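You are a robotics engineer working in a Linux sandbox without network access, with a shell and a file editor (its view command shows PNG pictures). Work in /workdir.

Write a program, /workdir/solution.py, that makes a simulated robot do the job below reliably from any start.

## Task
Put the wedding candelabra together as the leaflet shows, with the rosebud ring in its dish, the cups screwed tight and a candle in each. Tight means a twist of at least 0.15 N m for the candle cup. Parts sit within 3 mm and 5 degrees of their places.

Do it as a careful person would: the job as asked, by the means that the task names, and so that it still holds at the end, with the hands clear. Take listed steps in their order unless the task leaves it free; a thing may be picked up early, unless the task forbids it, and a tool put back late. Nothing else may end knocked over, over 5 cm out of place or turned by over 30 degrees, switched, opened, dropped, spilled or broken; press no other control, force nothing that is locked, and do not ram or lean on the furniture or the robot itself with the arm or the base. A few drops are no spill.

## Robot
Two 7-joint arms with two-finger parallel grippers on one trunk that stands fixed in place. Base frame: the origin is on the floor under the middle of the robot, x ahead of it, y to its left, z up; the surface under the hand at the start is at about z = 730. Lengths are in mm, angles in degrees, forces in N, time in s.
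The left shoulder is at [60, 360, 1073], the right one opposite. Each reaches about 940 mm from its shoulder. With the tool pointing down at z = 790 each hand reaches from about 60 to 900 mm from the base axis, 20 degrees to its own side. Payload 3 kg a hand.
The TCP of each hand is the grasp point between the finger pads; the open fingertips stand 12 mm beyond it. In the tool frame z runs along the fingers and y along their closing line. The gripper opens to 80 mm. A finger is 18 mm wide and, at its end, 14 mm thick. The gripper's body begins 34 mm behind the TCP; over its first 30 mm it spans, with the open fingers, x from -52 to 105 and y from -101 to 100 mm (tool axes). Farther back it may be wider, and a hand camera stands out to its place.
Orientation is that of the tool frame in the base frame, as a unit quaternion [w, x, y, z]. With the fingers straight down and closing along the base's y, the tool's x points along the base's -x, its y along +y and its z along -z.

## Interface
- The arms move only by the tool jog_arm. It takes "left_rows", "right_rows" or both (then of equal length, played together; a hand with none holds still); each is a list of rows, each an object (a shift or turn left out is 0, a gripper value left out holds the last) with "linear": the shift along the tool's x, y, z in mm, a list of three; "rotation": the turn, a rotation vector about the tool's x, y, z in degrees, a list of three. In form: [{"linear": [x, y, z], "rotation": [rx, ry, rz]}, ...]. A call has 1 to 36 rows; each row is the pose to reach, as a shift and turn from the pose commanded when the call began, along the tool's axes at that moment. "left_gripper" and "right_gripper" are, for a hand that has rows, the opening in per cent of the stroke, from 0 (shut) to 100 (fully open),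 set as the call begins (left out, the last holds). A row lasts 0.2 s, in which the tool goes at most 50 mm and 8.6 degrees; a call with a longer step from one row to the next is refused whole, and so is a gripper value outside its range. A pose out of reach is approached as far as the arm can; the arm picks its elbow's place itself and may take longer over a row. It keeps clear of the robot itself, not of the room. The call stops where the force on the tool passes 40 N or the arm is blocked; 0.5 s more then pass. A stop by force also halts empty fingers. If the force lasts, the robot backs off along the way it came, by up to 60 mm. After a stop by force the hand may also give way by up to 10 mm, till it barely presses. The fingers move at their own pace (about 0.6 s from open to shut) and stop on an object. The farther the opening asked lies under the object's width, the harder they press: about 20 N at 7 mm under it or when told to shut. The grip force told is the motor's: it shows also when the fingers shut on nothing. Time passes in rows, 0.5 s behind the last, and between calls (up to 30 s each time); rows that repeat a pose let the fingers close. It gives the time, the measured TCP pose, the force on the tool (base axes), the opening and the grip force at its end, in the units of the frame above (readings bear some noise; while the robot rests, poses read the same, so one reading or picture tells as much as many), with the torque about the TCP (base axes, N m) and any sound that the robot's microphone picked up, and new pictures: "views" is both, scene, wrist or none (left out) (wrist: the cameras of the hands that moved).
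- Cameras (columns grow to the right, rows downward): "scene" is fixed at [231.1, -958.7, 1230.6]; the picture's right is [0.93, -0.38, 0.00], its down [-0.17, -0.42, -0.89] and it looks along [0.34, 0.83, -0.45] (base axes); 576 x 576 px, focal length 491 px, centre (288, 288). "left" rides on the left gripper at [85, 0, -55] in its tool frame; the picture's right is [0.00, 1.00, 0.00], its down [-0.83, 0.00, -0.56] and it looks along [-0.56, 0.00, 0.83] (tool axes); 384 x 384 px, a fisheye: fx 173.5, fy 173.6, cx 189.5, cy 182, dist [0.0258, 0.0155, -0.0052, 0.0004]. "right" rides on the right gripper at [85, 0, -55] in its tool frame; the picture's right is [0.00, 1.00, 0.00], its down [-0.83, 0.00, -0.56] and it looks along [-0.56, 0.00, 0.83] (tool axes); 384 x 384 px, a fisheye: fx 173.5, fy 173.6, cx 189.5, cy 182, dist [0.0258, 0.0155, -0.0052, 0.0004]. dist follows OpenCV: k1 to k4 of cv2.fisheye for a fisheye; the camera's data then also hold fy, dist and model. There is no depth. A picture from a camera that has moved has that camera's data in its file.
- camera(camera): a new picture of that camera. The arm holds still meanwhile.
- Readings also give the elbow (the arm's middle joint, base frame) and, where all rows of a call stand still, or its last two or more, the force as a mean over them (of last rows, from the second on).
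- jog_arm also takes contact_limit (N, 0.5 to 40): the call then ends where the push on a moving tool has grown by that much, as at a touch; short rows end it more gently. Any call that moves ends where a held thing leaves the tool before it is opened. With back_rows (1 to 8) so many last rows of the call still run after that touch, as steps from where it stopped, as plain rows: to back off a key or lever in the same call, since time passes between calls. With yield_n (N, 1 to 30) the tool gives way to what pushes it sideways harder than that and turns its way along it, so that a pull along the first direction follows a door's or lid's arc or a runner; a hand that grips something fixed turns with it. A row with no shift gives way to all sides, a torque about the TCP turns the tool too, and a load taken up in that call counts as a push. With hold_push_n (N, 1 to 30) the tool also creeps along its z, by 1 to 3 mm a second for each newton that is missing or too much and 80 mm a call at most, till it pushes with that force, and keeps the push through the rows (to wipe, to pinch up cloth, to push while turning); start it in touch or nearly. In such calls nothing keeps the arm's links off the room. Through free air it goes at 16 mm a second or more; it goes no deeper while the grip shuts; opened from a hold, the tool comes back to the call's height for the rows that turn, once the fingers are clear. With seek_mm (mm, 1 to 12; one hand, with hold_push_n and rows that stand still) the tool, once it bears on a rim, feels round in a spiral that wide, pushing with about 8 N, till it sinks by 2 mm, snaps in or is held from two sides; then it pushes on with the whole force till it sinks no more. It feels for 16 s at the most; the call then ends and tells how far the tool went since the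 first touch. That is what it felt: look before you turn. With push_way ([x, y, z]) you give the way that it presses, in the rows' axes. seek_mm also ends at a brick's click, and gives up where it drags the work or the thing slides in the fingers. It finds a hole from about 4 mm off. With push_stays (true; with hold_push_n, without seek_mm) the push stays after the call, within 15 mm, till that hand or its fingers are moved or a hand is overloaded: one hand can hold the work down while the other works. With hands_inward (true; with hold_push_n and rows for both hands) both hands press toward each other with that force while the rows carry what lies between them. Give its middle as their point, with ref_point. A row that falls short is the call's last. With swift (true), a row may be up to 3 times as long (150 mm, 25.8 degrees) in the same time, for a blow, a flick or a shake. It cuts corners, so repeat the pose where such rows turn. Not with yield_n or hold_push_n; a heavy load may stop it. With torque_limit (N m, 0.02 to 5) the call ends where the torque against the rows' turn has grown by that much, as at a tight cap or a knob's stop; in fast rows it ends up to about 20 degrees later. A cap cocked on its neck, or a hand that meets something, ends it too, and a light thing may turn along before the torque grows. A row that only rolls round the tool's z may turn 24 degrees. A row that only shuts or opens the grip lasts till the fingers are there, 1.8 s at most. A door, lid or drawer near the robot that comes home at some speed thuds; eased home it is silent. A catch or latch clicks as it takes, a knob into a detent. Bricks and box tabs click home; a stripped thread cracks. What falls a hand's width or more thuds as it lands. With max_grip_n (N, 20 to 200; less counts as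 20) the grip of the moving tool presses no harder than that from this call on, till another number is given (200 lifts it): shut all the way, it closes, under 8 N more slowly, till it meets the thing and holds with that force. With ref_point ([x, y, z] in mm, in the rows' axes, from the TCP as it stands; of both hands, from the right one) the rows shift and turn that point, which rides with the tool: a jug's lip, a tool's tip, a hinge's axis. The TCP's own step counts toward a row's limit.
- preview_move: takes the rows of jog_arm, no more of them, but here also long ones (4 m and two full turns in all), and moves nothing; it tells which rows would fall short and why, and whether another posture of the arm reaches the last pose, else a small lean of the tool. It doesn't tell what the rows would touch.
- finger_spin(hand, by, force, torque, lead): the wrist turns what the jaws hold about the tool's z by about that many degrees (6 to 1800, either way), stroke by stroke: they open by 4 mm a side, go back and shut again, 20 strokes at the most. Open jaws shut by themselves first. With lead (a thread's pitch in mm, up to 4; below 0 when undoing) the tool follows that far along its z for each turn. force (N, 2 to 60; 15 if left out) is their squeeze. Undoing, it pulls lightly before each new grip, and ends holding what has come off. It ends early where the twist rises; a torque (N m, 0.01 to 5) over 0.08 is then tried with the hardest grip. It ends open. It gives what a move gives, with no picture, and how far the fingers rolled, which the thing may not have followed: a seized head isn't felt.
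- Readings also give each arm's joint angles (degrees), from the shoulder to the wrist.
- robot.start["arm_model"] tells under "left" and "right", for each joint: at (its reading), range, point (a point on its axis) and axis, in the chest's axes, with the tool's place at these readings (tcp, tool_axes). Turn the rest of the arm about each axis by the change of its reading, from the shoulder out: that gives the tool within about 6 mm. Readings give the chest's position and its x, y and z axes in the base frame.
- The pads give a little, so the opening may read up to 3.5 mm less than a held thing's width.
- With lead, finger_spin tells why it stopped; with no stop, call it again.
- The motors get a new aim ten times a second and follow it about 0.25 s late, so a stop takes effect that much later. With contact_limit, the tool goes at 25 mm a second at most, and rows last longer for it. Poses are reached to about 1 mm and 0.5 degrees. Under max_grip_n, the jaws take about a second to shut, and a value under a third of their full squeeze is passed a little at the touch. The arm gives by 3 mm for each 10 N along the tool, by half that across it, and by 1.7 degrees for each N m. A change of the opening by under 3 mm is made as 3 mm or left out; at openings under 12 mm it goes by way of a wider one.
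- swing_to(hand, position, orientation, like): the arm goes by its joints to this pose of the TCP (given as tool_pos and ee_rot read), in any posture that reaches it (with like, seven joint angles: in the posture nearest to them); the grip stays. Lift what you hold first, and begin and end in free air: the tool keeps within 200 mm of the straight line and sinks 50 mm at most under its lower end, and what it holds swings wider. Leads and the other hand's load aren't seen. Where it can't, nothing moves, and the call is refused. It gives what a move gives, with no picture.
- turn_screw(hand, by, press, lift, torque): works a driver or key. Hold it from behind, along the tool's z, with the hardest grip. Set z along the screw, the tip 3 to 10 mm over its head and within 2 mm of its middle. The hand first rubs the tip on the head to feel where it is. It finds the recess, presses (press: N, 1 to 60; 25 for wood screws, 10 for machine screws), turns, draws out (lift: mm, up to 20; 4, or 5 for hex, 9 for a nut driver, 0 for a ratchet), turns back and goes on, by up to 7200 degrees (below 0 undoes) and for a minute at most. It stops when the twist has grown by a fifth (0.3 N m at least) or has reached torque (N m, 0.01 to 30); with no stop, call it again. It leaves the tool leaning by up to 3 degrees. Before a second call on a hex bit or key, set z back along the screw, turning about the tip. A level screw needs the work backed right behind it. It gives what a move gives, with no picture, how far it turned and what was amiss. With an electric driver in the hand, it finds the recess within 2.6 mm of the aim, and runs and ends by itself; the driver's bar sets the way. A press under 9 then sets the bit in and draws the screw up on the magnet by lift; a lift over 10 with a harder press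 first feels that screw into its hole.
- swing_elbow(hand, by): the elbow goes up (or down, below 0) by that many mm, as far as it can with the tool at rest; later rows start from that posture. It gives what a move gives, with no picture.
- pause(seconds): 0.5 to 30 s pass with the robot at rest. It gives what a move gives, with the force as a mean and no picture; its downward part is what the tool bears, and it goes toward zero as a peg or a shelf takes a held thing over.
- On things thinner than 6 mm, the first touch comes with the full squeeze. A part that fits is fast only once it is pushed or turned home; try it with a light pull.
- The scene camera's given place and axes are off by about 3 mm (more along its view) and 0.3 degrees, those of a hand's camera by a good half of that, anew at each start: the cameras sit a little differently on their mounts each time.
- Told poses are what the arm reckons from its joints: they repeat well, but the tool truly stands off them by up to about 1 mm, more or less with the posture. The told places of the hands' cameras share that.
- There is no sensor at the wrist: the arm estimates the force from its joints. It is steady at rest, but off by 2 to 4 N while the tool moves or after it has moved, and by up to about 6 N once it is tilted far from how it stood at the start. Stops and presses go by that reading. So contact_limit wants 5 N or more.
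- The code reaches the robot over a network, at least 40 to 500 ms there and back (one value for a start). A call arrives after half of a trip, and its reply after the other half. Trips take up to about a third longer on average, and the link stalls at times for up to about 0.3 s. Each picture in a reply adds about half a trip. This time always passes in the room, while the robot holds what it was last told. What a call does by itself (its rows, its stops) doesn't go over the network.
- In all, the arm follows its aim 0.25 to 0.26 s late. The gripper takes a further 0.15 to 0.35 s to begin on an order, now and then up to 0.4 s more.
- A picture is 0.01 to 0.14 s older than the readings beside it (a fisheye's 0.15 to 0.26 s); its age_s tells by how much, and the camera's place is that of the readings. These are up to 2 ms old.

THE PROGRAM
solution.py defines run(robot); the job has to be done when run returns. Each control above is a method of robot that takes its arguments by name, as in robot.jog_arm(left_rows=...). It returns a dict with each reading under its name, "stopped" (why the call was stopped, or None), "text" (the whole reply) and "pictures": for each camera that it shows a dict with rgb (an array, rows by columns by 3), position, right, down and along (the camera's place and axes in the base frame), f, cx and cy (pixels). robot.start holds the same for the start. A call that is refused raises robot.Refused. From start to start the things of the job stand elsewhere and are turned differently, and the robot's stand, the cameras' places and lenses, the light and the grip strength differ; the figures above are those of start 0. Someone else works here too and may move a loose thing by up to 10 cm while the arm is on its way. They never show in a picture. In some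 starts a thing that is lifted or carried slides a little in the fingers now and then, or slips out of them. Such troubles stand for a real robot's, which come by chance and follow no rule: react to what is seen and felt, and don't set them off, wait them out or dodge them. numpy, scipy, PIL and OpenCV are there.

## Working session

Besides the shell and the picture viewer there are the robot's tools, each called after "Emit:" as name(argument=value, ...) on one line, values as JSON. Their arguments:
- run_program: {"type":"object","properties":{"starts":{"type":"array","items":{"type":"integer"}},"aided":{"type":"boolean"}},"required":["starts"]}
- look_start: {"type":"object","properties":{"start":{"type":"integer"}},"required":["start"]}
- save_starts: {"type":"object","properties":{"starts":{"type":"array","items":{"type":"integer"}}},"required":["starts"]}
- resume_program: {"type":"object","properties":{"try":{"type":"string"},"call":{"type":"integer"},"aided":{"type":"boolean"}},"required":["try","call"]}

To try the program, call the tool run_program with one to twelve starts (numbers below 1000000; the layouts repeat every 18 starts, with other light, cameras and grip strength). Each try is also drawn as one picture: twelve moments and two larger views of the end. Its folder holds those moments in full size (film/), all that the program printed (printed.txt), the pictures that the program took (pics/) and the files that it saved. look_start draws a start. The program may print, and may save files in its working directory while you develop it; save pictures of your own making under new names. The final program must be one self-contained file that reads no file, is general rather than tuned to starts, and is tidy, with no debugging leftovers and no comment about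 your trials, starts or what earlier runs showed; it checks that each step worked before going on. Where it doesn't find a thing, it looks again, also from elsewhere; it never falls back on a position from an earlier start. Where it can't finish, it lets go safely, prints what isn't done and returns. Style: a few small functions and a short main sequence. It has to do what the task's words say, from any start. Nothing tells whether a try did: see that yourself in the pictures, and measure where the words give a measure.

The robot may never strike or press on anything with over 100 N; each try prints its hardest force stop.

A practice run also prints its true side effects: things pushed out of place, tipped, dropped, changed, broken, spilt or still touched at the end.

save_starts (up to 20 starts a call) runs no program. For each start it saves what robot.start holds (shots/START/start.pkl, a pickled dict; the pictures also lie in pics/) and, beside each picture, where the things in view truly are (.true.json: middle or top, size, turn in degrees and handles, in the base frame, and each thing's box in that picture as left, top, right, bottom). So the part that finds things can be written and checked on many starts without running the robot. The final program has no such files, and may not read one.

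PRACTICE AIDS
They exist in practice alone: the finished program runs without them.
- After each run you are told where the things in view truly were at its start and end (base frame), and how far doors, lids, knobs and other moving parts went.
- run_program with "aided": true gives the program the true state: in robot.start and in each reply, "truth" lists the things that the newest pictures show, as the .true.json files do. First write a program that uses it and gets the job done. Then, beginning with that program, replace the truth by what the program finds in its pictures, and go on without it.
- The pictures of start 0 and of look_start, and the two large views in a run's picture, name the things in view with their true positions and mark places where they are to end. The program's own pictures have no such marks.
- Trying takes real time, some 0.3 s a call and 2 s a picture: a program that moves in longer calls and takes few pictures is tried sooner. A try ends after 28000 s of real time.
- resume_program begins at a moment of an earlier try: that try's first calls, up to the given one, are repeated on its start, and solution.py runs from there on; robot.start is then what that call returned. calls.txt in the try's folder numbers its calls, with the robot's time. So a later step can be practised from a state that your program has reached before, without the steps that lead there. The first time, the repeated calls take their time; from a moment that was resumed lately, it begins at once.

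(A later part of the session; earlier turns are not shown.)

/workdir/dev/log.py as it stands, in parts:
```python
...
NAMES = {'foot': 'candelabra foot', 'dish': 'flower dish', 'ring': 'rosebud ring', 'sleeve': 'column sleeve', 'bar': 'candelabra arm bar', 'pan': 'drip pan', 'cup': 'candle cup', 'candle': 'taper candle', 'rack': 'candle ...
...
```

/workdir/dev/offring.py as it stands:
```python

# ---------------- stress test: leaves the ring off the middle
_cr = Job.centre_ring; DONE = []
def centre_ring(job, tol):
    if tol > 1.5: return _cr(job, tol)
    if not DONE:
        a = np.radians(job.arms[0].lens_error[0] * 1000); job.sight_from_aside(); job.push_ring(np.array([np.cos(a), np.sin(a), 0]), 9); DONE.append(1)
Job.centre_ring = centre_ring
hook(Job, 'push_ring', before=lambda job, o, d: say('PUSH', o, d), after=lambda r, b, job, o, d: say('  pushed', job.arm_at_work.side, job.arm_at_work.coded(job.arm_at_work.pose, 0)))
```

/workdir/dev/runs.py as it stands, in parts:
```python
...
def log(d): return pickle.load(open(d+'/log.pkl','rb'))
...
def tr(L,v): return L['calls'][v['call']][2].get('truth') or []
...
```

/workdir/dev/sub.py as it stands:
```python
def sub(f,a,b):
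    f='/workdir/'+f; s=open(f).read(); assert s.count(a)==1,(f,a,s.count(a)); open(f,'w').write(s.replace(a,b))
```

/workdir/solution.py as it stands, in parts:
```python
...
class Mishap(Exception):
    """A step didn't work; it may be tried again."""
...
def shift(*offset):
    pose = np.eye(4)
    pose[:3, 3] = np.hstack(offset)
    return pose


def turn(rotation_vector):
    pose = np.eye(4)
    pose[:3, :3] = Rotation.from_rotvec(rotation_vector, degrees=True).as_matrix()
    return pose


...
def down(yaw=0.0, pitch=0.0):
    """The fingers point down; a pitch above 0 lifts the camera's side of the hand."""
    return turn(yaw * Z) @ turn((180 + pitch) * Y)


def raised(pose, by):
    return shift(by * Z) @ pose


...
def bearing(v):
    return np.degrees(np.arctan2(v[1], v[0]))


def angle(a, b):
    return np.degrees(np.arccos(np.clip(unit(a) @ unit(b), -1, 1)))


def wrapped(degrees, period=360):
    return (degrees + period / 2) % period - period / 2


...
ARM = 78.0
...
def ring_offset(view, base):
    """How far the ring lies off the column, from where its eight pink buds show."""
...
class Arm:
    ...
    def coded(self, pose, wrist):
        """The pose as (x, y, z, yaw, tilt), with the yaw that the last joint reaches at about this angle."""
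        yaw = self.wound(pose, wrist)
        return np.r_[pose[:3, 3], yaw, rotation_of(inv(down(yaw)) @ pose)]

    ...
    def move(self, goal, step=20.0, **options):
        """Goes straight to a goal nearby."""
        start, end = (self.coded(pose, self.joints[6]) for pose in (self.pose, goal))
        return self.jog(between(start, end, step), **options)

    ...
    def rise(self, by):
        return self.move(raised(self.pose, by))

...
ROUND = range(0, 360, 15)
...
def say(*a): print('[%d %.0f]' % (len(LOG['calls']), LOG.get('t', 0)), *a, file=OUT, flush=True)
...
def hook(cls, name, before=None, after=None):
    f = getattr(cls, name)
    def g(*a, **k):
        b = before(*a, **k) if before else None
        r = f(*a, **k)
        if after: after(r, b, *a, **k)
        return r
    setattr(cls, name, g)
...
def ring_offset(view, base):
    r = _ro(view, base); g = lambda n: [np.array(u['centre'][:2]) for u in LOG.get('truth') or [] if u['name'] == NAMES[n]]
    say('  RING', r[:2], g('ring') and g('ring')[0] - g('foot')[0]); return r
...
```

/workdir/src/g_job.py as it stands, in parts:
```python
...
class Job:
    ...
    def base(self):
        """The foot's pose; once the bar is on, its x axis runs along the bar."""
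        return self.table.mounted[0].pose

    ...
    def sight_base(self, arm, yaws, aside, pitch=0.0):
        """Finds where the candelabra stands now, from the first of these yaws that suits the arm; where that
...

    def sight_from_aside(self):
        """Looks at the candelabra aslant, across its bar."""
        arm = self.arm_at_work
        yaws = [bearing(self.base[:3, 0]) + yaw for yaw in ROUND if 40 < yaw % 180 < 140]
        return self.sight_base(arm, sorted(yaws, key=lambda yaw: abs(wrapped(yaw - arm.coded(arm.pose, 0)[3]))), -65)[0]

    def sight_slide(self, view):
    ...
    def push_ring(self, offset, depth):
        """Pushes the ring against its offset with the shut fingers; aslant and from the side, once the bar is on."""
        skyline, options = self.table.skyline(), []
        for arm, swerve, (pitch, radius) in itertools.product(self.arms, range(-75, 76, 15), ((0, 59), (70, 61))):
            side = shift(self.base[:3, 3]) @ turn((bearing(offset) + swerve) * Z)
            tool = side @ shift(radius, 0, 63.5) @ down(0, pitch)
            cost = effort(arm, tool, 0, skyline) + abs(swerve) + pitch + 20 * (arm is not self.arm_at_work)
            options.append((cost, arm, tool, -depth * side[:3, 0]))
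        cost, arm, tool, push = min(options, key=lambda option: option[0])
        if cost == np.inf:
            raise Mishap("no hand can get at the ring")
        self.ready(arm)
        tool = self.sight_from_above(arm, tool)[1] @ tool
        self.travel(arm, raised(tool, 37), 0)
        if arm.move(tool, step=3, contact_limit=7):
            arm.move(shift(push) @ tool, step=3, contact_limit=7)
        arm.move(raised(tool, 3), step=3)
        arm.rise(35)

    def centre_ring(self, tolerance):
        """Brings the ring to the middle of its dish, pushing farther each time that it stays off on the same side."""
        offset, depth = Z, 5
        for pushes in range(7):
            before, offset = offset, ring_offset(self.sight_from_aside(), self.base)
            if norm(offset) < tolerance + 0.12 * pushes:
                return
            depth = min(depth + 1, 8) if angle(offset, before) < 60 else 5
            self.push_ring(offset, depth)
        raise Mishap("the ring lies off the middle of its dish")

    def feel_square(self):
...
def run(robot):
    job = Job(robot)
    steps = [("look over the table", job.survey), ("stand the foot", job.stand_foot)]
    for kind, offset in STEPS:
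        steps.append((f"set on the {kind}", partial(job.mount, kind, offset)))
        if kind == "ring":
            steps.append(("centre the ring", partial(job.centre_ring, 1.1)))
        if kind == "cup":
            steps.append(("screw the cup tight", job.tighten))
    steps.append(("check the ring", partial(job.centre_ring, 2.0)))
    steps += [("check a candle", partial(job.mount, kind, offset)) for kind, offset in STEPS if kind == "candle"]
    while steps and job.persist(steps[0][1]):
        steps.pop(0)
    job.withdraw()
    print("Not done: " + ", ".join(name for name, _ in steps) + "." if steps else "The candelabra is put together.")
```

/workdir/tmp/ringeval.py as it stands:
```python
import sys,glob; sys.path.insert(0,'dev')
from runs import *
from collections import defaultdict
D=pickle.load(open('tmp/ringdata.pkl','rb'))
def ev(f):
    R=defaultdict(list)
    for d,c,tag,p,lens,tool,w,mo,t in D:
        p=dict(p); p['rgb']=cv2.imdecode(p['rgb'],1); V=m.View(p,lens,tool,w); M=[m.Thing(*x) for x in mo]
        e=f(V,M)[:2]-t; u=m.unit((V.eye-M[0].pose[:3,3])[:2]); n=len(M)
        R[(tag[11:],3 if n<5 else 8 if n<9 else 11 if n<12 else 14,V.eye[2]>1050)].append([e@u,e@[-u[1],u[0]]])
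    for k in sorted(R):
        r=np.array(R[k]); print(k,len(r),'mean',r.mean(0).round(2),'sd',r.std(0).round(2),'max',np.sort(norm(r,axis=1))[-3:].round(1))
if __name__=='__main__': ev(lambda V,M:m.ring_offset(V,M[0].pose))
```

View /workdir/tmp/a.png

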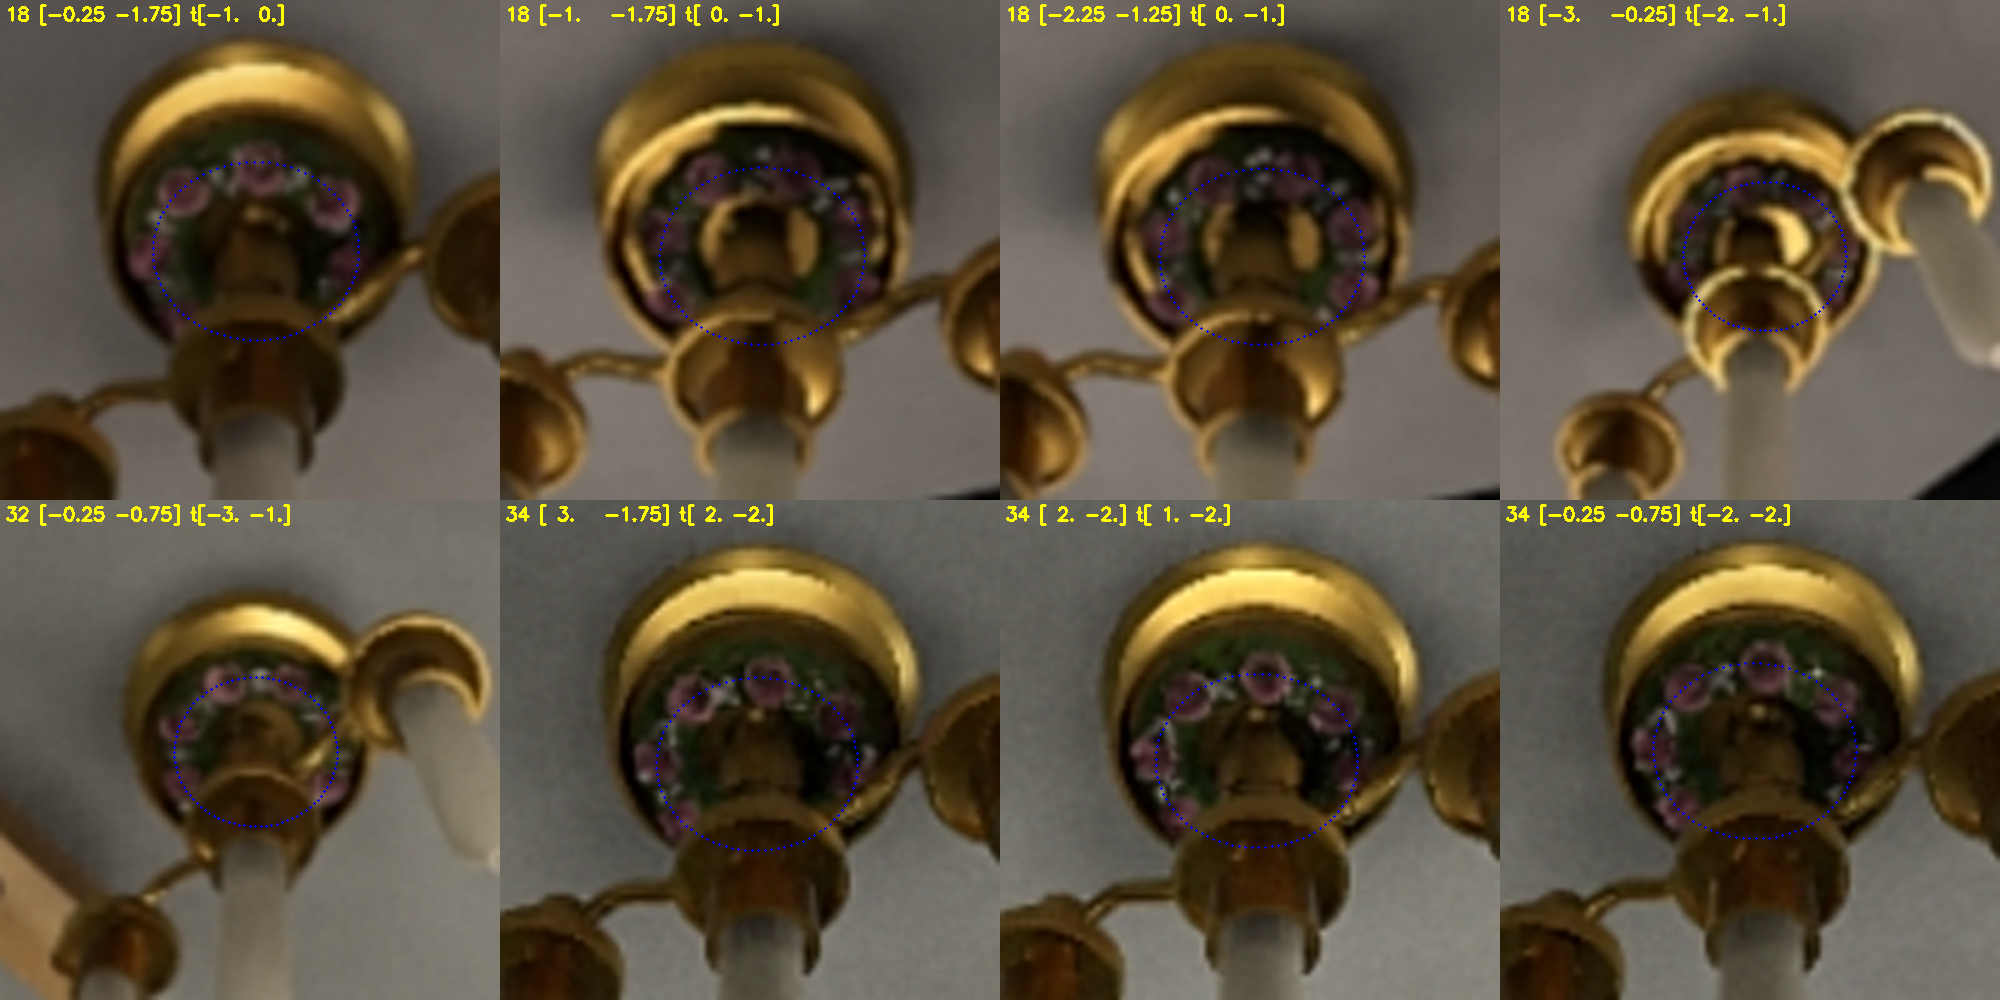

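```bash
cd /workdir && cat > tmp/creep.py <<'E'
import sys,glob; sys.path.insert(0,'dev')
from runs import *
for d in sorted(glob.glob('runs/02[4578]_*')+glob.glob('runs/030_*')):
    try: L=log(d)
    except Exception as e: continue
    out={}
    for v in L['views']:
        if not v['tag'].startswith('sight_from') or len(v['mounted'])<4: continue
        g=lambda n:[np.array(u['centre'][:2]) for u in tr(L,v) if u['name']==NAMES[n]]
        if g('ring') and g('foot'): out.setdefault(len(v['mounted']),[]).append(g('ring')[0]-g('foot')[0])
    print(d[5:],' '.join('%d:%d,%d'%(n,*o[0]) for n,o in out.items()))
E
python3 tmp/creep.py; cat src/d_arm.py
```

```text
024_start11 4:0,0 5:0,-1 6:0,-1 7:-1,-1 8:-1,-1 9:-1,-1 10:0,-1 11:0,-1 12:-1,0 13:-1,0 14:-1,0
024_start15 4:0,0 5:0,0 6:0,0 7:0,0 8:0,0 9:0,1 10:1,1 11:0,1 12:0,1 13:0,1 14:0,1
024_start16 4:0,-1 5:-1,-1 6:-1,-1 7:-1,-1 8:-1,-1 9:0,-1 10:0,-1 11:0,-2 12:-1,-2 13:-1,-2 14:-1,-2
024_start17 4:0,1 5:0,0 6:0,0 7:0,0 8:0,0 9:1,0 10:2,0 11:2,-1 12:2,-1 13:2,-1 14:2,-1
024_start5 4:-1,0 5:-1,0 6:-1,0 7:-1,0 8:-1,0 9:-1,0 10:-2,0 11:-1,-1 12:-1,0
024_start7 4:1,0 5:-1,0 6:-1,0 7:-1,0 8:-1,0 9:0,-1 10:0,-1 11:0,-1 12:0,0 13:0,0 14:0,0
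024_start9 4:-1,-1 5:0,-1 6:0,-1 7:0,-1 8:0,-1 9:-1,-1 10:-2,-1
025_start18 4:-2,-1 5:-2,-1 6:-2,-1 7:-2,-1 8:-2,-1 9:-2,-1 10:-2,0 11:-1,0 12:-1,0 13:-1,0 14:-1,0
025_start19 4:0,0 5:0,0 6:0,0 7:0,0 8:0,0 9:0,0 10:0,-1 11:-1,-1 12:0,0 13:0,0 14:0,0
025_start20 4:0,1 5:-1,0 6:-1,0 7:-1,0 8:-1,0 9:-1,0 10:-1,1 11:-1,0 12:-1,1 13:-1,1 14:-1,1
025_start23 4:0,1 5:-1,0 6:-1,0 7:-1,0 8:-1,0 9:-1,0 10:-1,0 11:-1,0 12:-1,1 13:-1,1 14:-1,1
025_start27 4:0,0 5:0,0 6:0,0 7:0,0 8:0,0 9:-1,1 10:-1,1 11:-2,1 12:-1,0 13:-1,0 14:-1,0
025_start28 4:-1,2 5:-1,1 6:-1,1 7:-1,1 8:-1,1 9:-1,1 10:0,1 11:-1,1 12:-1,1 13:-1,1 14:-1,1
025_start30 4:0,0 5:-1,0 6:-1,0 7:-1,0 8:-1,0 9:-1,0 10:0,1 11:-1,0 12:0,0 13:0,0 14:0,0
025_start31 4:0,0 5:-1,0 6:-1,0 7:-1,0 8:-1,0 9:-1,0 10:-1,-1 11:-1,0 12:-1,0 13:-1,0 14:-1,0
027_start25 4:-1,-1 5:-1,-1 6:-1,-1 7:-1,-1 8:-1,-1 9:-1,-1 10:-1,-1 11:-1,-1 12:0,-1 13:0,-1 14:0,-1
027_start26 4:-1,2 5:0,2 6:0,2 7:0,2 8:0,2 9:0,2 10:0,2 11:0,1 12:1,2 13:1,2 14:1,2
027_start29 4:1,-1 5:1,-1 6:1,-1 7:1,-1 8:1,-1 9:1,-1 10:1,-1 11:1,-1 12:0,-1 13:0,-1 14:0,-1
027_start32 4:0,0 5:0,0 6:0,0 7:0,0 8:0,0 9:0,0 10:0,1 11:0,1 12:-1,1 13:-1,1 14:-1,1
027_start33 4:-1,0 5:0,1 6:0,1 7:0,1 8:0,0 9:0,0 10:0,0 11:0,0 12:0,0 13:0,0 14:0,0
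027_start34 4:0,0 5:0,0 6:0,0 7:0,0 8:0,0 9:-1,0 10:0,-1 11:-1,0 12:-1,0 13:-1,0 14:-1,0
027_start35 4:-1,0 5:0,-1 6:0,-1 7:0,-1 8:0,-1 9:-1,0 10:-1,-1 11:-2,0 12:-2,0 13:-2,0 14:-2,0
028_start20 4:0,1 5:0,1 6:0,1 7:0,1 8:0,1 9:0,1 10:-1,0 11:-1,0 12:-1,1 13:-1,1 14:-1,1
028_start25 4:0,0 5:1,0 6:1,0 7:1,0 8:1,0 9:1,0 10:0,1 11:1,0 12:1,1 13:1,1 14:1,1
030_start18 4:-3,-1 5:-3,-2 6:-3,-2 7:-3,-2 8:-3,-2 9:-3,-2 10:-3,-1 11:-2,-2 12:-2,-1 13:-2,-1 14:-2,-1
030_start19 4:0,-2 5:0,-2 6:0,-2 7:0,-2 8:0,-2 9:0,-3 10:-1,-3 11:-1,-3 12:-1,-2 13:-1,-2 14:-1,-2
030_start23 4:2,-1 5:2,-1 6:2,-1 7:2,-1 8:2,-1 9:2,-1 10:2,-2 11:1,-1 12:1,-1 13:1,-1 14:2,-1
030_start28 4:1,-3 5:2,-3 6:2,-3 7:2,-3 8:2,-3 9:2,-3 10:1,-3 11:1,-2 12:2,-2 13:2,-2 14:2,-2
030_start32 4:-2,-2 5:-2,-1 6:-2,-1 7:-2,-1 8:-2,-1 9:-3,-2 10:-3,-2 11:-3,-1 12:-3,-1 13:-3,-1 14:-3,-1
030_start34 4:3,-1 5:2,-2 6:2,-2 7:2,-2 8:2,-2 9:2,-3 10:2,-2 11:1,-3 12:2,-2 13:2,-2 14:2,-2


# ---------------------------------------------------------------- the arms

STRETCH = 800    # from the shoulder to the wrist


class Arm:
    """One arm: its last readings, its kinematics and its moves."""

    def __init__(self, robot, side):
        self.robot, self.side, self.sign = robot, side, 1 if side == "left" else -1
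        model, chest = robot.start["arm_model"][side], np.array(robot.start["chest position"])
        self.zero, self.middle = np.array(model["at"]), np.mean(model["range"], axis=1)
        self.play = np.ptp(model["range"], axis=1) / 2
        self.pivots, self.axes = model["point"] + chest, unit(np.array(model["axis"]))
        self.tool = shift(model["tcp"] + chest)
        self.tool[:3, :3] = Rotation.from_matrix(np.transpose(model["tool_axes"])).as_matrix()
        self.home = shift(330, self.sign * 590, 1060) @ down()
        self.lens_error, self.postures, self.failed = np.zeros(3), {}, []
        self.note(robot.start)

    def note(self, reply):
        self.pose = shift(reply[f"{self.side}_tool_pos"])
        self.pose[:3, :3] = Rotation.from_quat(np.roll(reply[f"{self.side}_ee_rot"], -1)).as_matrix()
        self.joints = np.array(reply[f"{self.side}_joint angles"])
        self.width = reply[f"{self.side}_grip_width"]
        self.stopped = reply.get("stopped")
        return reply

    def forward(self, joints):
        """The tool's pose, and each joint's place and axis."""
        spins = Rotation.from_rotvec(self.axes * (joints - self.zero)[:, None], degrees=True).as_matrix()
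        link, pivots, axes = np.eye(4), [], []
        for spin, pivot, axis in zip(spins, self.pivots, self.axes):
            pivots.append(carried(link, pivot))
            axes.append(link[:3, :3] @ axis)
            link[:3, :3] = link[:3, :3] @ spin
            link[:3, 3] = pivots[-1] - link[:3, :3] @ pivot
        return link @ self.tool, np.array(pivots), np.array(axes)

    def wound(self, pose, wrist):
        """The tool's yaw, counted the way that gives about this angle of the last joint."""
        _, _, z, w = Rotation.from_matrix((pose @ down())[:3, :3]).as_quat()
        near = bearing(pose[:3, 3] - self.pivots[0]) + self.sign * wrist
        return near + wrapped(2 * np.degrees(np.arctan2(z, w)) - near)

    def posture(self, pose, spare=(20, 5, 30, 9, 30, 15, 18)):
        """Joint angles that reach the pose with so much to spare to their limits, or None."""
        key = tuple(np.round(pose, 2).ravel())
        if key not in self.postures:
            self.postures[key] = self.solve(pose)
        joints = self.postures[key]
        return joints if joints is not None and np.all(np.abs(joints - self.middle) < self.play - spare) else None

    def reaches(self, pose):
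        return self.posture(pose, (5, 2, 5, 3, 5, 3, -20)) is not None

    def headroom(self, pose):
        """How far the tool can rise from this pose before the arm is stretched."""
        wrist = carried(pose, WRIST) - self.pivots[0]
        return max(0, np.sqrt(max(0, (STRETCH - 2) ** 2 - norm(wrist[:2]) ** 2)) - wrist[2])

    def solve(self, pose):
        if norm(carried(pose, WRIST) - self.pivots[0]) > STRETCH:
            return None
        azimuth = bearing(pose[:3, 3] - self.pivots[0])
        joints = np.array([-self.sign * azimuth, 30, 0, 110, 0, 40,
                           self.sign * (self.wound(pose, -45) - azimuth)])
        for step in range(26):
            tool, pivots, axes = self.forward(joints)
            error = np.r_[(pose - tool)[:3, 3] / 200, np.radians(rotation_of(pose @ inv(tool)))]
            slope = np.r_[np.cross(axes, tool[:3, 3] - pivots).T / 200, axes.T]
            ease = -0.1 * ((joints - self.middle) / self.play) ** 5 * (step < 20)
            change = ease + slope.T @ np.linalg.solve(slope @ slope.T + 1e-3 * np.eye(6), error - slope @ ease)
            joints = joints + np.degrees(change) * min(1, 0.4 / np.abs(change).max())
        return joints if norm(error) < 0.004 else None

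    def forearm(self, joints):
        """Points on the skin of the forearm and the wrist."""
        _, pivots, _ = self.forward(joints)
        return (np.linspace(pivots[3], pivots[5], 12)[:, None] + 58 * BALL).reshape(-1, 3)

    def coded(self, pose, wrist):
        """The pose as (x, y, z, yaw, tilt), with the yaw that the last joint reaches at about this angle."""
        yaw = self.wound(pose, wrist)
        return np.r_[pose[:3, 3], yaw, rotation_of(inv(down(yaw)) @ pose)]

    def rows(self, poses):
        """The poses as rows from the present one; their turns run on past half a circle."""
        rows, spin = [], np.zeros(3)
        for step in inv(self.pose) @ poses:
            short = rotation_of(step)
            spin = min(short, short - 360 * unit(short), key=lambda way: norm(way - spin))
            rows.append({"linear": step[:3, 3].tolist(), "rotation": spin.tolist()})
        return {f"{self.side}_rows": rows}

    def can_follow(self, poses):
        reply = self.robot.preview_move(**self.rows(poses[::-(len(poses) // 36 + 1)][::-1]))
        return "fall short" not in reply["text"]

    def jog(self, poses, opening=None, **options):
        """Runs through the poses, settles at the last one and tells whether nothing stopped the hand."""
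        if opening is not None:
            options[f"{self.side}_gripper"] = min(100.0, opening / 0.8)
        for first in range(0, len(poses), 22):
            batch = poses[first:first + 22]
            self.note(self.robot.jog_arm(**self.rows(batch + batch[-1:] * 2), **options))
            if self.stopped or not self.is_at(batch[-1], 8):
                return False
        return True

    def move(self, goal, step=20.0, **options):
        """Goes straight to a goal nearby."""
        start, end = (self.coded(pose, self.joints[6]) for pose in (self.pose, goal))
        return self.jog(between(start, end, step), **options)

    def over(self, goal):
        return (self.pose - goal)[2, 3]

    def touch(self, goal, beyond=7.0):
        """Comes straight down on a goal till something bears the hand; gives how far over the goal that is."""
        self.move(raised(goal, self.over(goal)))
        self.move(raised(goal, -beyond), step=1.5, contact_limit=7)
        return self.over(goal)

    def seek(self, width):
        """Feels round for a hole under what the hand holds."""
        self.jog([self.pose] * 2, hold_push_n=8, seek_mm=width, push_way=(-self.pose[2, :3]).tolist())

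    def peck(self, goal, highest):
        """As long as the hand stays too high over a goal, lifts and tries beside it; dragged, a long part tilts."""
        for nudge in circle(2.5, 0, 6):
            if self.over(goal) > highest:
                self.rise(6)
                self.touch(shift(nudge) @ goal)

    def rise(self, by):
        return self.move(raised(self.pose, by))

    def is_at(self, goal, tolerance):
        error = inv(self.pose) @ goal
        return norm(error[:3, 3]) < tolerance and norm(rotation_of(error)) < tolerance

    def wrist_for(self, pose):
        joints = self.posture(pose)
        return np.inf if joints is None else joints[6]

    def is_twisted(self):
        """Whether the arm has drifted far from its easiest posture."""
        joints = self.posture(self.pose)
        return joints is None or np.abs(joints - self.joints)[:5].max() > 35

    def swing(self, goal):
        """Goes to a goal in free air by the joints, ending in the easiest posture."""
        joints = self.posture(goal)
        try:
            self.note(self.robot.swing_to(
                hand=self.side, position=goal[:3, 3].tolist(), like=list(self.joints if joints is None else joints),
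                orientation=np.roll(Rotation.from_matrix(goal[:3, :3]).as_quat(), 1).tolist()))
        except self.robot.Refused:
            return False
        return self.is_at(goal, 8)

    def grip(self, opening):
        self.jog([self.pose], opening)
        return self.width

    def look(self):
        picture = self.robot.camera(camera=self.side)["pictures"][self.side]
        return View(picture, self.lens_error, self.pose, self.width)
```

```bash
cd /workdir && python3 tmp/ringeval.py; cat src/f_plan.py
```

```text
('above', 3, np.False_) 89 mean [ 0.06 -0.01] sd [0.99 0.86] max [2.5 3.1 3.1]
('aside', 3, np.False_) 89 mean [-0.86 -0.12] sd [0.69 0.64] max [2.1 2.2 2.4]
('aside', 8, np.False_) 96 mean [-0.72  0.06] sd [0.77 0.69] max [2.7 2.9 2.9]
('aside', 11, np.False_) 71 mean [-0.44 -0.07] sd [0.85 0.65] max [2.1 2.1 2.1]
('aside', 14, np.False_) 29 mean [-0.38  0.05] sd [0.82 0.69] max [1.8 2.1 2.3]
('aside', 14, np.True_) 38 mean [-0.38  0.42] sd [0.84 0.95] max [2.3 2.5 2.8]


# ---------------------------------------------------------------- choosing grips and ways

ROUND = range(0, 360, 15)
SIDEWAYS = (90, 75, 62, -90, -75, -60, -45)


@dataclass
class Hold:
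    """A way to hold a part; the hand's angles count in the part's own frame."""
    kind: str
    height: float        # of the TCP over the part's base
    widths: tuple        # the least and the most that the grip reads on it
    loose: float         # the opening on the way in
    pitches: tuple
    yaws: tuple = ROUND
    rolls: tuple = (0,)
    squeeze: float = 0   # the opening asked to hold it


HOLDS = [
    Hold("foot", 104, (8, 13.5), 34, (0, 15, 30)),
    Hold("dish", 19, (66, 75), 54, (42, 50), squeeze=80),
    Hold("ring", 32.5, (13.3, 20), 0, (42,), squeeze=40),
    Hold("sleeve", 52, (23.5, 28), 44, (0, 15, 30, 62, -45)),
    Hold("bar", 17, (23.5, 27), 44, (0, 12, 25), yaws=(0, 30, -30, 180, 150, -150)),
    Hold("pan", 6, (46.5, 51), 64, (0, 15, 30, 45)),
    Hold("cup", 25, (26.5, 30), 44, (0, 20, 135, -135) + SIDEWAYS),
    Hold("cup", 18, (34, 38), 52, (90,), rolls=(90, -90)),
    Hold("candle", 87, (18, 22), 38, (0, 15, 30) + SIDEWAYS),
]


@dataclass
class Plan:
    cost: float
    thing: Thing = None
    arm: Arm = None
    hold: Hold = None
    grip: np.ndarray = None   # the tool's pose in the part's frame
    goal: np.ndarray = None   # the part's pose at the end


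def grips(thing):
    """The holds and tool poses, in the part's frame, that come from above, close level and spare the table."""
    for hold in (hold for hold in HOLDS if hold.kind == thing.kind):
        for yaw, pitch, roll in itertools.product(hold.yaws, hold.pitches, hold.rolls):
            pose = thing.pose @ shift(hold.height * Z) @ down(yaw, pitch) @ turn(roll * Z)
            if abs(pose[2, 1]) < 0.05 and pose[2, 2] < -0.6:
                lowest = carried(pose, np.vstack(fingers(hold.loose)))[:, 2].min()
                yield hold, inv(thing.pose) @ raised(pose, max(0, TABLE + 2.2 - lowest))


def effort(arm, pose, opening, skyline):
    """How awkward this pose is for the arm: infinite where it is out of reach or touches something."""
    if pose[2, 2] > 0.1 or abs(pose[2, 1]) > 0.1 or norm(carried(pose, WRIST)[:2] - SHOULDER * [1, -arm.sign]) < 280:
        return np.inf
    rooms = [skyline.room(carried(pose, points)) for points in (np.vstack(fingers(opening)), HAND)]
    joints = arm.posture(pose) if all(rooms) else None
    if joints is None:
        return np.inf
    rooms.append(skyline.room(arm.forearm(joints)))
    if rooms[2] < 6:
        return np.inf
    strain = np.sum(((joints - arm.middle) / arm.play) ** 6)
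    strain += 0.03 * max(0, 60 - joints[3]) + 0.01 * angle(pose[:3, 2], -Z)
    failures = sum(apart(pose, other) < 20 and np.abs(pose - other)[:3, :3].max() < 0.4 for other in arm.failed)
    return np.sum([40, 200, 200] / np.array(rooms)) - 22 + 200 * (rooms[1] < 6) + 10 * strain + 30 * failures


def best_plan(table, arms, things, goals):
    """The easiest way to bring one of these things to one of the goals, which are (pose, cost) pairs."""
    best = Plan(np.inf)
    for thing in things:
        here, there = table.without(thing).skyline(), table.without(thing).skyline(goals[0][0])
        picks = [Plan(effort(arm, thing.pose @ grip, hold.loose, here), thing, arm, hold, grip)
                 for hold, grip in grips(thing) for arm in arms]
        efforts = {}
        for pick in sorted(picks, key=lambda plan: plan.cost):
            for goal, extra in goals if pick.cost < best.cost else ():
                key = (pick.arm, *np.round(goal @ pick.grip, 1).ravel())
                if key not in efforts:
                    efforts[key] = effort(pick.arm, goal @ pick.grip, pick.hold.loose, there)
                if pick.cost + efforts[key] + extra < best.cost:
                    best = replace(pick, cost=pick.cost + efforts[key] + extra, goal=goal)
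    return best


def turned(kind, seat):
    """The poses in which a part fits its seat."""
    return [(seat @ turn(yaw * Z), 0) for yaw in ((0, 180) if kind == "bar" else ROUND)]


def plan_aside(table, arms, thing, seat):
    """The easiest way to lay the thing down in the open, so that it can go to its seat from there."""
    others = table.without(thing)
    spot, goals = others.free_spot(), []
    for rest, yaw in itertools.product(RESTS[thing.kind][:2], range(0, 360, 45)):
        staged = Thing(thing.kind, spot @ turn(yaw * Z) @ rest)
        goals.append((staged.pose, 40 + best_plan(others, arms, [staged], turned(thing.kind, seat)).cost))
    return best_plan(table, arms, [thing], goals)


def plan_for(table, arms, things, seat):
    """The easiest way to the seat for one of these things or, failing that, to a better place on the table."""
    plans = [best_plan(table, arms, things, turned(things[0].kind, seat))]
    if plans[0].cost > 60:
        plans += [plan_aside(table, arms, thing, seat) for thing in things]
    return min(plans, key=lambda plan: plan.cost)


def seat_of(kind, offset, base):
    return base @ shift(offset, 0, SEATS[kind])


def cup_trouble(table, arms, base):
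    """How hard it is to bring the loose cups to a candelabra whose bar lies along the x axis of base."""
    top = [Thing(kind, seat_of(kind, offset, base)) for kind, offset in STEPS if kind in ("bar", "pan")]
    built = Table([t for t in table.loose if t.kind != "bar"], table.mounted + top, table.others)
    return sum(min(plan_for(built, arms, [cup], seat_of("cup", 0, base)).cost, 500) for cup in built.things("cup"))


def plan_drag(table, arms, thing):
    """The cost, an arm and two poses between which a fingertip, set into a thing or behind it, draws it free."""
    skyline, points, options = table.without(thing).skyline(), np.vstack(thing.pieces()), []
    for heading, length in itertools.product(ROUND, (100, 55)):
        way = turn(heading * Z)[:3, 0]
        pulls = [shift(step * way) for step in np.linspace(0, length, 4)]
        if not all(skyline.room(carried(pull, points) + 2 * Z) for pull in pulls[1:]):
            continue
        behind = 0 if thing.kind in HOLLOW else ((thing.middle() - points) @ way).max() + 13
        tip, drags = shift((thing.middle() - behind * way)[:2], TABLE + 20), []
        for arm, yaw, pitch, side in itertools.product(arms, ROUND, (0, 32, 45, -32), (-47, 47)):
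            start = tip @ down(yaw, pitch) @ shift(side * Y)
            if effort(arm, start, 80, skyline) < np.inf:
                cost = max(effort(arm, pull @ start, 80, skyline) for pull in pulls)
                drags.append((cost + abs(wrapped(yaw - heading, 90)) / 3, arm, start, pulls[-1] @ start))
        if drags:
            moved = Thing(thing.kind, pulls[-1] @ thing.pose)
            then = min(effort(arm, moved.pose @ grip, hold.loose, skyline)
                       for hold, grip in grips(moved) for arm in arms)
            options += [(cost + then, *drag) for cost, *drag in drags]
    return min(options, key=lambda option: option[0], default=(np.inf,))


def stops_between(ends, headrooms, shoulder, height, upright, limit):
    """A way that rises, draws back to this limit, crosses over at this height and comes down likewise."""
    tops, inner = ends.copy(), ends.copy()
    out = np.minimum(ends[:, :2], [limit, np.inf]) - shoulder
    inner[:, :2] = shoulder + out * np.minimum(1, (limit + 20) / norm(out, axis=1, keepdims=True))
    inner[:, 2] = np.maximum(ends[:, 2], height)
    inner[:, 4:] *= not upright
    tops[:, 2] = np.minimum(inner[:, 2], ends[:, 2] + headrooms)
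    return [ends[0], tops[0], inner[0], inner[1], tops[1], ends[1]]


def routes(arm, goal, skyline, body):
    """The ways to the goal on which the body clears everything, as lists of legs; of each style the lowest."""
    joints = arm.joints if arm.posture(goal) is None else arm.posture(goal)
    ends = np.array([arm.coded(arm.pose, arm.joints[6]), arm.coded(goal, joints[6])])
    headrooms = [arm.headroom(pose) for pose in (arm.pose, goal)]
    styles = list(itertools.product((False, True), (1e4, 720, 600)))
    margins = ((20, 20, 20), (6, 20, 6), (2, 6, 2), (2, 2, 2))
    for rooms, height, style in itertools.product(margins, np.arange(ends[:, 2].min(), 1170, 25), styles):
        stops = stops_between(ends, headrooms, arm.pivots[0, :2], height, *style)
        if style in styles and all(skyline.room(carried(pose, body)) >= room
                                   for start, end, room in zip(stops[1:], stops[2:], rooms)
                                   for pose in between(start, end, 12)):
            legs = [between(start, end) for start, end in zip(stops, stops[1:]) if norm(start - end) > 0.01]
            if all(arm.reaches(pose) for leg in legs for pose in leg[::-3]):
                styles.remove(style)
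                yield legs
```

```bash
cd /workdir && cp -r src tmp/src_030 && PYTHONPATH=dev python3 - <<'E'
from sub import sub
sub('src/g_job.py','''    def sight_from_aside(self):
        """Looks at the candelabra aslant, across its bar."""
        arm = self.arm_at_work
        yaws = [bearing(self.base[:3, 0]) + yaw for yaw in ROUND if 40 < yaw % 180 < 140]
        return self.sight_base(arm, sorted(yaws, key=lambda yaw: abs(wrapped(yaw - arm.coded(arm.pose, 0)[3]))), -65)[0]
''','''    def sight_from_aside(self, far_side=False):
        """Looks at the candelabra aslant, across its bar."""
        arm = self.arm_at_work
        yaws = [bearing(self.base[:3, 0]) + yaw for yaw in ROUND if 40 < yaw % 180 < 140]
        yaws.sort(key=lambda yaw: abs(wrapped(yaw - arm.coded(arm.pose, 0)[3])), reverse=far_side)
        return self.sight_base(arm, yaws, -65)[0]

    def sight_ring(self):
        """How far the ring lies off the column, as seen from two sides."""
        return np.mean([ring_offset(self.sight_from_aside(far_side), self.base) for far_side in (False, True)], axis=0)
''')
sub('src/g_job.py','''        """Pushes the ring against its offset with the shut fingers; aslant and from the side, once the bar is on."""
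        skyline, options = self.table.skyline(), []
        for arm, swerve, (pitch, radius) in itertools.product(self.arms, range(-75, 76, 15), ((0, 59), (70, 61))):
            side = shift(self.base[:3, 3]) @ turn((bearing(offset) + swerve) * Z)
            tool = side @ shift(radius, 0, 63.5) @ down(0, pitch)
''','''        """Pushes the ring against its offset with the shut fingers, if a hand can get at it; aslant, under the bar."""
        skyline, options = self.table.skyline(), []
        for arm, swerve, pitch in itertools.product(self.arms, range(-75, 76, 15), (0, 70)):
            side = shift(self.base[:3, 3]) @ turn((bearing(offset) + swerve) * Z)
            tool = side @ shift(60, 0, 63.5) @ down(0, pitch)
''')
sub('src/g_job.py','''            raise Mishap("no hand can get at the ring")
''','''            return False
''')
sub('src/g_job.py','''        arm.move(raised(tool, 3), step=3)
        arm.rise(35)
''','''        arm.move(raised(tool, 3), step=3)
        arm.rise(35)
        return True
''')
sub('src/g_job.py','''        offset, depth = Z, 5
        for pushes in range(7):
            before, offset = offset, ring_offset(self.sight_from_aside(), self.base)
            if norm(offset) < tolerance + 0.12 * pushes:
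                return
            depth = min(depth + 1, 8) if angle(offset, before) < 60 else 5
            self.push_ring(offset, depth)
        raise Mishap("the ring lies off the middle of its dish")
''','''        before, offset, depth = Z, self.sight_ring(), 6
        for pushes in range(6):
            depth = min(depth + 1, 9) if angle(offset, before) < 60 else 6
            if norm(offset) < tolerance + 0.12 * pushes or not self.push_ring(offset, depth):
                break
            before, offset = offset, self.sight_ring()
        if norm(offset) > 3:
            raise Mishap("the ring lies off the middle of its dish")
''')
sub('src/g_job.py','''            steps.append(("screw the cup tight", job.tighten))
    steps.append(("check the ring", partial(job.centre_ring, 2.0)))
''','''            steps.append(("screw the cup tight", job.tighten))
        if (kind, offset) == ("cup", ARM):     # the tightening may have jolted the ring
            steps.append(("check the ring", partial(job.centre_ring, 1.8)))
''')
E
sed -i 's/job.push_ring(np.array(\[np.cos(a), np.sin(a), 0\]), 9)/job.push_ring(np.array([np.cos(a), np.sin(a), 0]), 10)/' dev/offring.py
cat >> dev/offring.py <<'E'
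hook(Job, 'sight_ring', after=lambda r, b, job: say('  RING MEAN', r[:2]))
E
cat build.sh dev/allfake.sh; ./build.sh; awk 'length>120' solution.py; bash dev/allfake.sh 2>&1 | tail -22 | cut -c1-200
```

```text
#!/bin/bash
cd /workdir; cat src/[a-g]_*.py > solution.py
[ "$1" = dev ] && cat dev/log.py >> solution.py
python3 -m py_compile solution.py && wc -l solution.py
cd /workdir; (python3 dev/fake.py 0 1 2 3 4 5 6 7 8 > tmp/f0.txt 2>&1 & python3 dev/fake.py 9 10 11 12 13 14 15 16 17 > tmp/f1.txt 2>&1; wait); cat tmp/f0.txt tmp/f1.txt | grep -v "^The cand" | tr '\n' ' ' | cut -c1-2500
1342 solution.py
layout 0    drag pan    calls 379 23s layout 1    calls 372 26s layout 2    calls 355 15s layout 3    calls 350 17s layout 4    unreachable left travel [524.44 353.17 944.   133.    -0.    -0.    -0. 
```

```bash
cd /workdir && cat tmp/f0.txt tmp/f1.txt | cut -c1-200; cat dev/fake.py
```

```text
layout 0
   drag pan
The candelabra is put together.
   calls 379 23s
layout 1
The candelabra is put together.
   calls 372 26s
layout 2
The candelabra is put together.
   calls 355 15s
layout 3
The candelabra is put together.
   calls 350 17s
layout 4
   unreachable left travel [524.44 353.17 944.   133.    -0.    -0.    -0.  ]
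   unreachable left travel [524.44 353.17 946.5  133.    -0.    -0.    -0.  ]
   unreachable left travel [456.74 337.93 931.5  118.1    0.    -0.     0.  ]
The candelabra is put together.
   calls 358 17s
layout 5
The candelabra is put together.
   calls 368 23s
layout 6
The candelabra is put together.
   calls 353 22s
layout 7
The candelabra is put together.
   calls 362 27s
layout 8
The candelabra is put together.
   calls 375 28s
layout 9
The candelabra is put together.
   calls 384 33s
layout 10
The candelabra is put together.
   calls 357 18s
layout 11
The candelabra is put together.
   calls 350 14s
layout 12
The candelabra is put together.
   calls 355 19s
layout 13
The candelabra is put together.
   calls 351 15s
layout 14
The candelabra is put together.
   calls 355 19s
layout 15
The candelabra is put together.
   calls 365 18s
layout 16
   unreachable left travel [439.9  253.07 931.5  104.58  -0.     0.     0.  ]
The candelabra is put together.
   calls 360 13s
layout 17
The candelabra is put together.
   calls 377 14s
"""dry run: perfect arm, synthetic vision skipped; catches python errors and route failures"""
import sys; sys.path.insert(0,'/workdir/dev')
from off import *
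m=load('a_core','b_shapes','c_view','d_arm','e_table','f_plan','g_job')
out={**pickle.load(open('/workdir/tmp/d0.pkl','rb')),**pickle.load(open('/workdir/tmp/d1.pkl','rb'))}
class V:
    def __init__(s,*a): s.open=np.ones((4,4),bool); s.lens=s.tool=s.opening=None
    def cover(s,p): return s.open
    def past(s,t): return s
m.View=V; m.lens_error=lambda v:np.zeros(3); m.match=lambda *a,**k:(np.eye(4),1); m.Arm.look=lambda s:V(); m.Table.review=lambda *a:None; m.Table.shows=lambda *a:True; m.ring_offset=lambda *a:np.array([1.3*np.cos(N[0]),1.3*np.sin(N[0]),0]); m.search_stand=lambda *a:np.eye(4); m.Job.sight_slide=lambda *a:None; RO=[2.3]; m.ring_offset=lambda *a:np.array([np.cos(N[0]),np.sin(N[0]),0])*(1.3 if N[0]<250 else 2.3)
J=[]; N=[0]
def jog(s,poses,opening=None,**k):
    N[0]+=1; last=s.pose
    for p in poses:
        d=np.linalg.inv(last)@p; assert np.linalg.norm(d[:3,3])<50 and np.linalg.norm(m.rotation_of(d))<8.6,(d[:3,3],m.rotation_of(d)); last=p
        c=s.coded(p,s.joints[6]); s.joints=s.joints.copy(); s.joints[6]=s.sign*(c[3]-m.bearing(p[:3,3]-s.pivots[0]))
    s.pose=poses[-1]; q=s.posture(s.pose,(3,)*7); name=sys._getframe(2).f_code.co_name; s.stopped=None
    if name=='touch' and 'contact_limit' in k:
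        f=sys._getframe(2).f_locals; g=sys._getframe(3).f_locals; s.pose=m.raised(f['goal'],119-m.SEATS[g['kind']] if g.get('highest',1) is None else 0)
    if q is None: print('   unreachable',s.side,name,s.coded(s.pose,s.joints[6]))
    else:
        if abs(q[6]-s.joints[6])>150: print('   winding',name,q[6],s.joints[6])
        s.joints=q
    if opening is not None:
        s.width=opening; f=sys._getframe(2).f_locals
        if name=='take': s.width=np.mean(f['hold'].widths)
        if name=='feel_square' and opening==0: a=np.radians(m.bearing(s.pose[:3,1])-TH); s.width=9*(abs(np.cos(a))+abs(np.sin(a)))
    return True
m.Arm.jog=jog; m.Arm.can_follow=lambda *a:True; m.Arm.note0=m.Arm.note
m.Arm.note=lambda s,r: s.note0(r) if 'left_tool_pos' in r else (setattr(s,'stopped','twist'),r)[1]
m.Arm.swing=lambda s,g: setattr(s,'joints',s.posture(g))
oi=m.Mishap.__init__
def mi(e,*a):
    f=sys._getframe(1).f_locals
    if 'ends' in f: print(f['ends'],sys._getframe(3).f_code.co_name)
m.Mishap.__init__=mi
od=m.Job.drag
def drag(j,t,arm,a,b):
    print('   drag',t.kind); od(j,t,arm,a,b); j.table.loose.append(m.Thing(t.kind,m.shift(.9*(b-a)[:3,3])@t.pose))
m.Job.drag=drag
for s in map(int,sys.argv[1:]):
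    TH=s*37%90
    class R:
        Refused=KeyError
        start=pickle.load(open(f'/workdir/shots/{s}/start.pkl','rb'))
        finger_spin=lambda **k:{'fingers rolled':1000}
    def mo(t,v):
        if t.others.any(): return
        t.loose=[m.Thing(k,p) for k,p,sc,_ in out[s]]; t.others=np.load('/workdir/tmp/others%d.npy'%s)
    m.Table.map_others=mo; t0=time.time(); N[0]=0; print('layout',s); m.run(R); print('   calls',N[0],'%.0fs'%(time.time()-t0),flush=True)
```

```bash
cd /workdir && ./build.sh dev && cat dev/offring.py >> solution.py && python3 -m py_compile solution.py
```

```text
1411 solution.py
```

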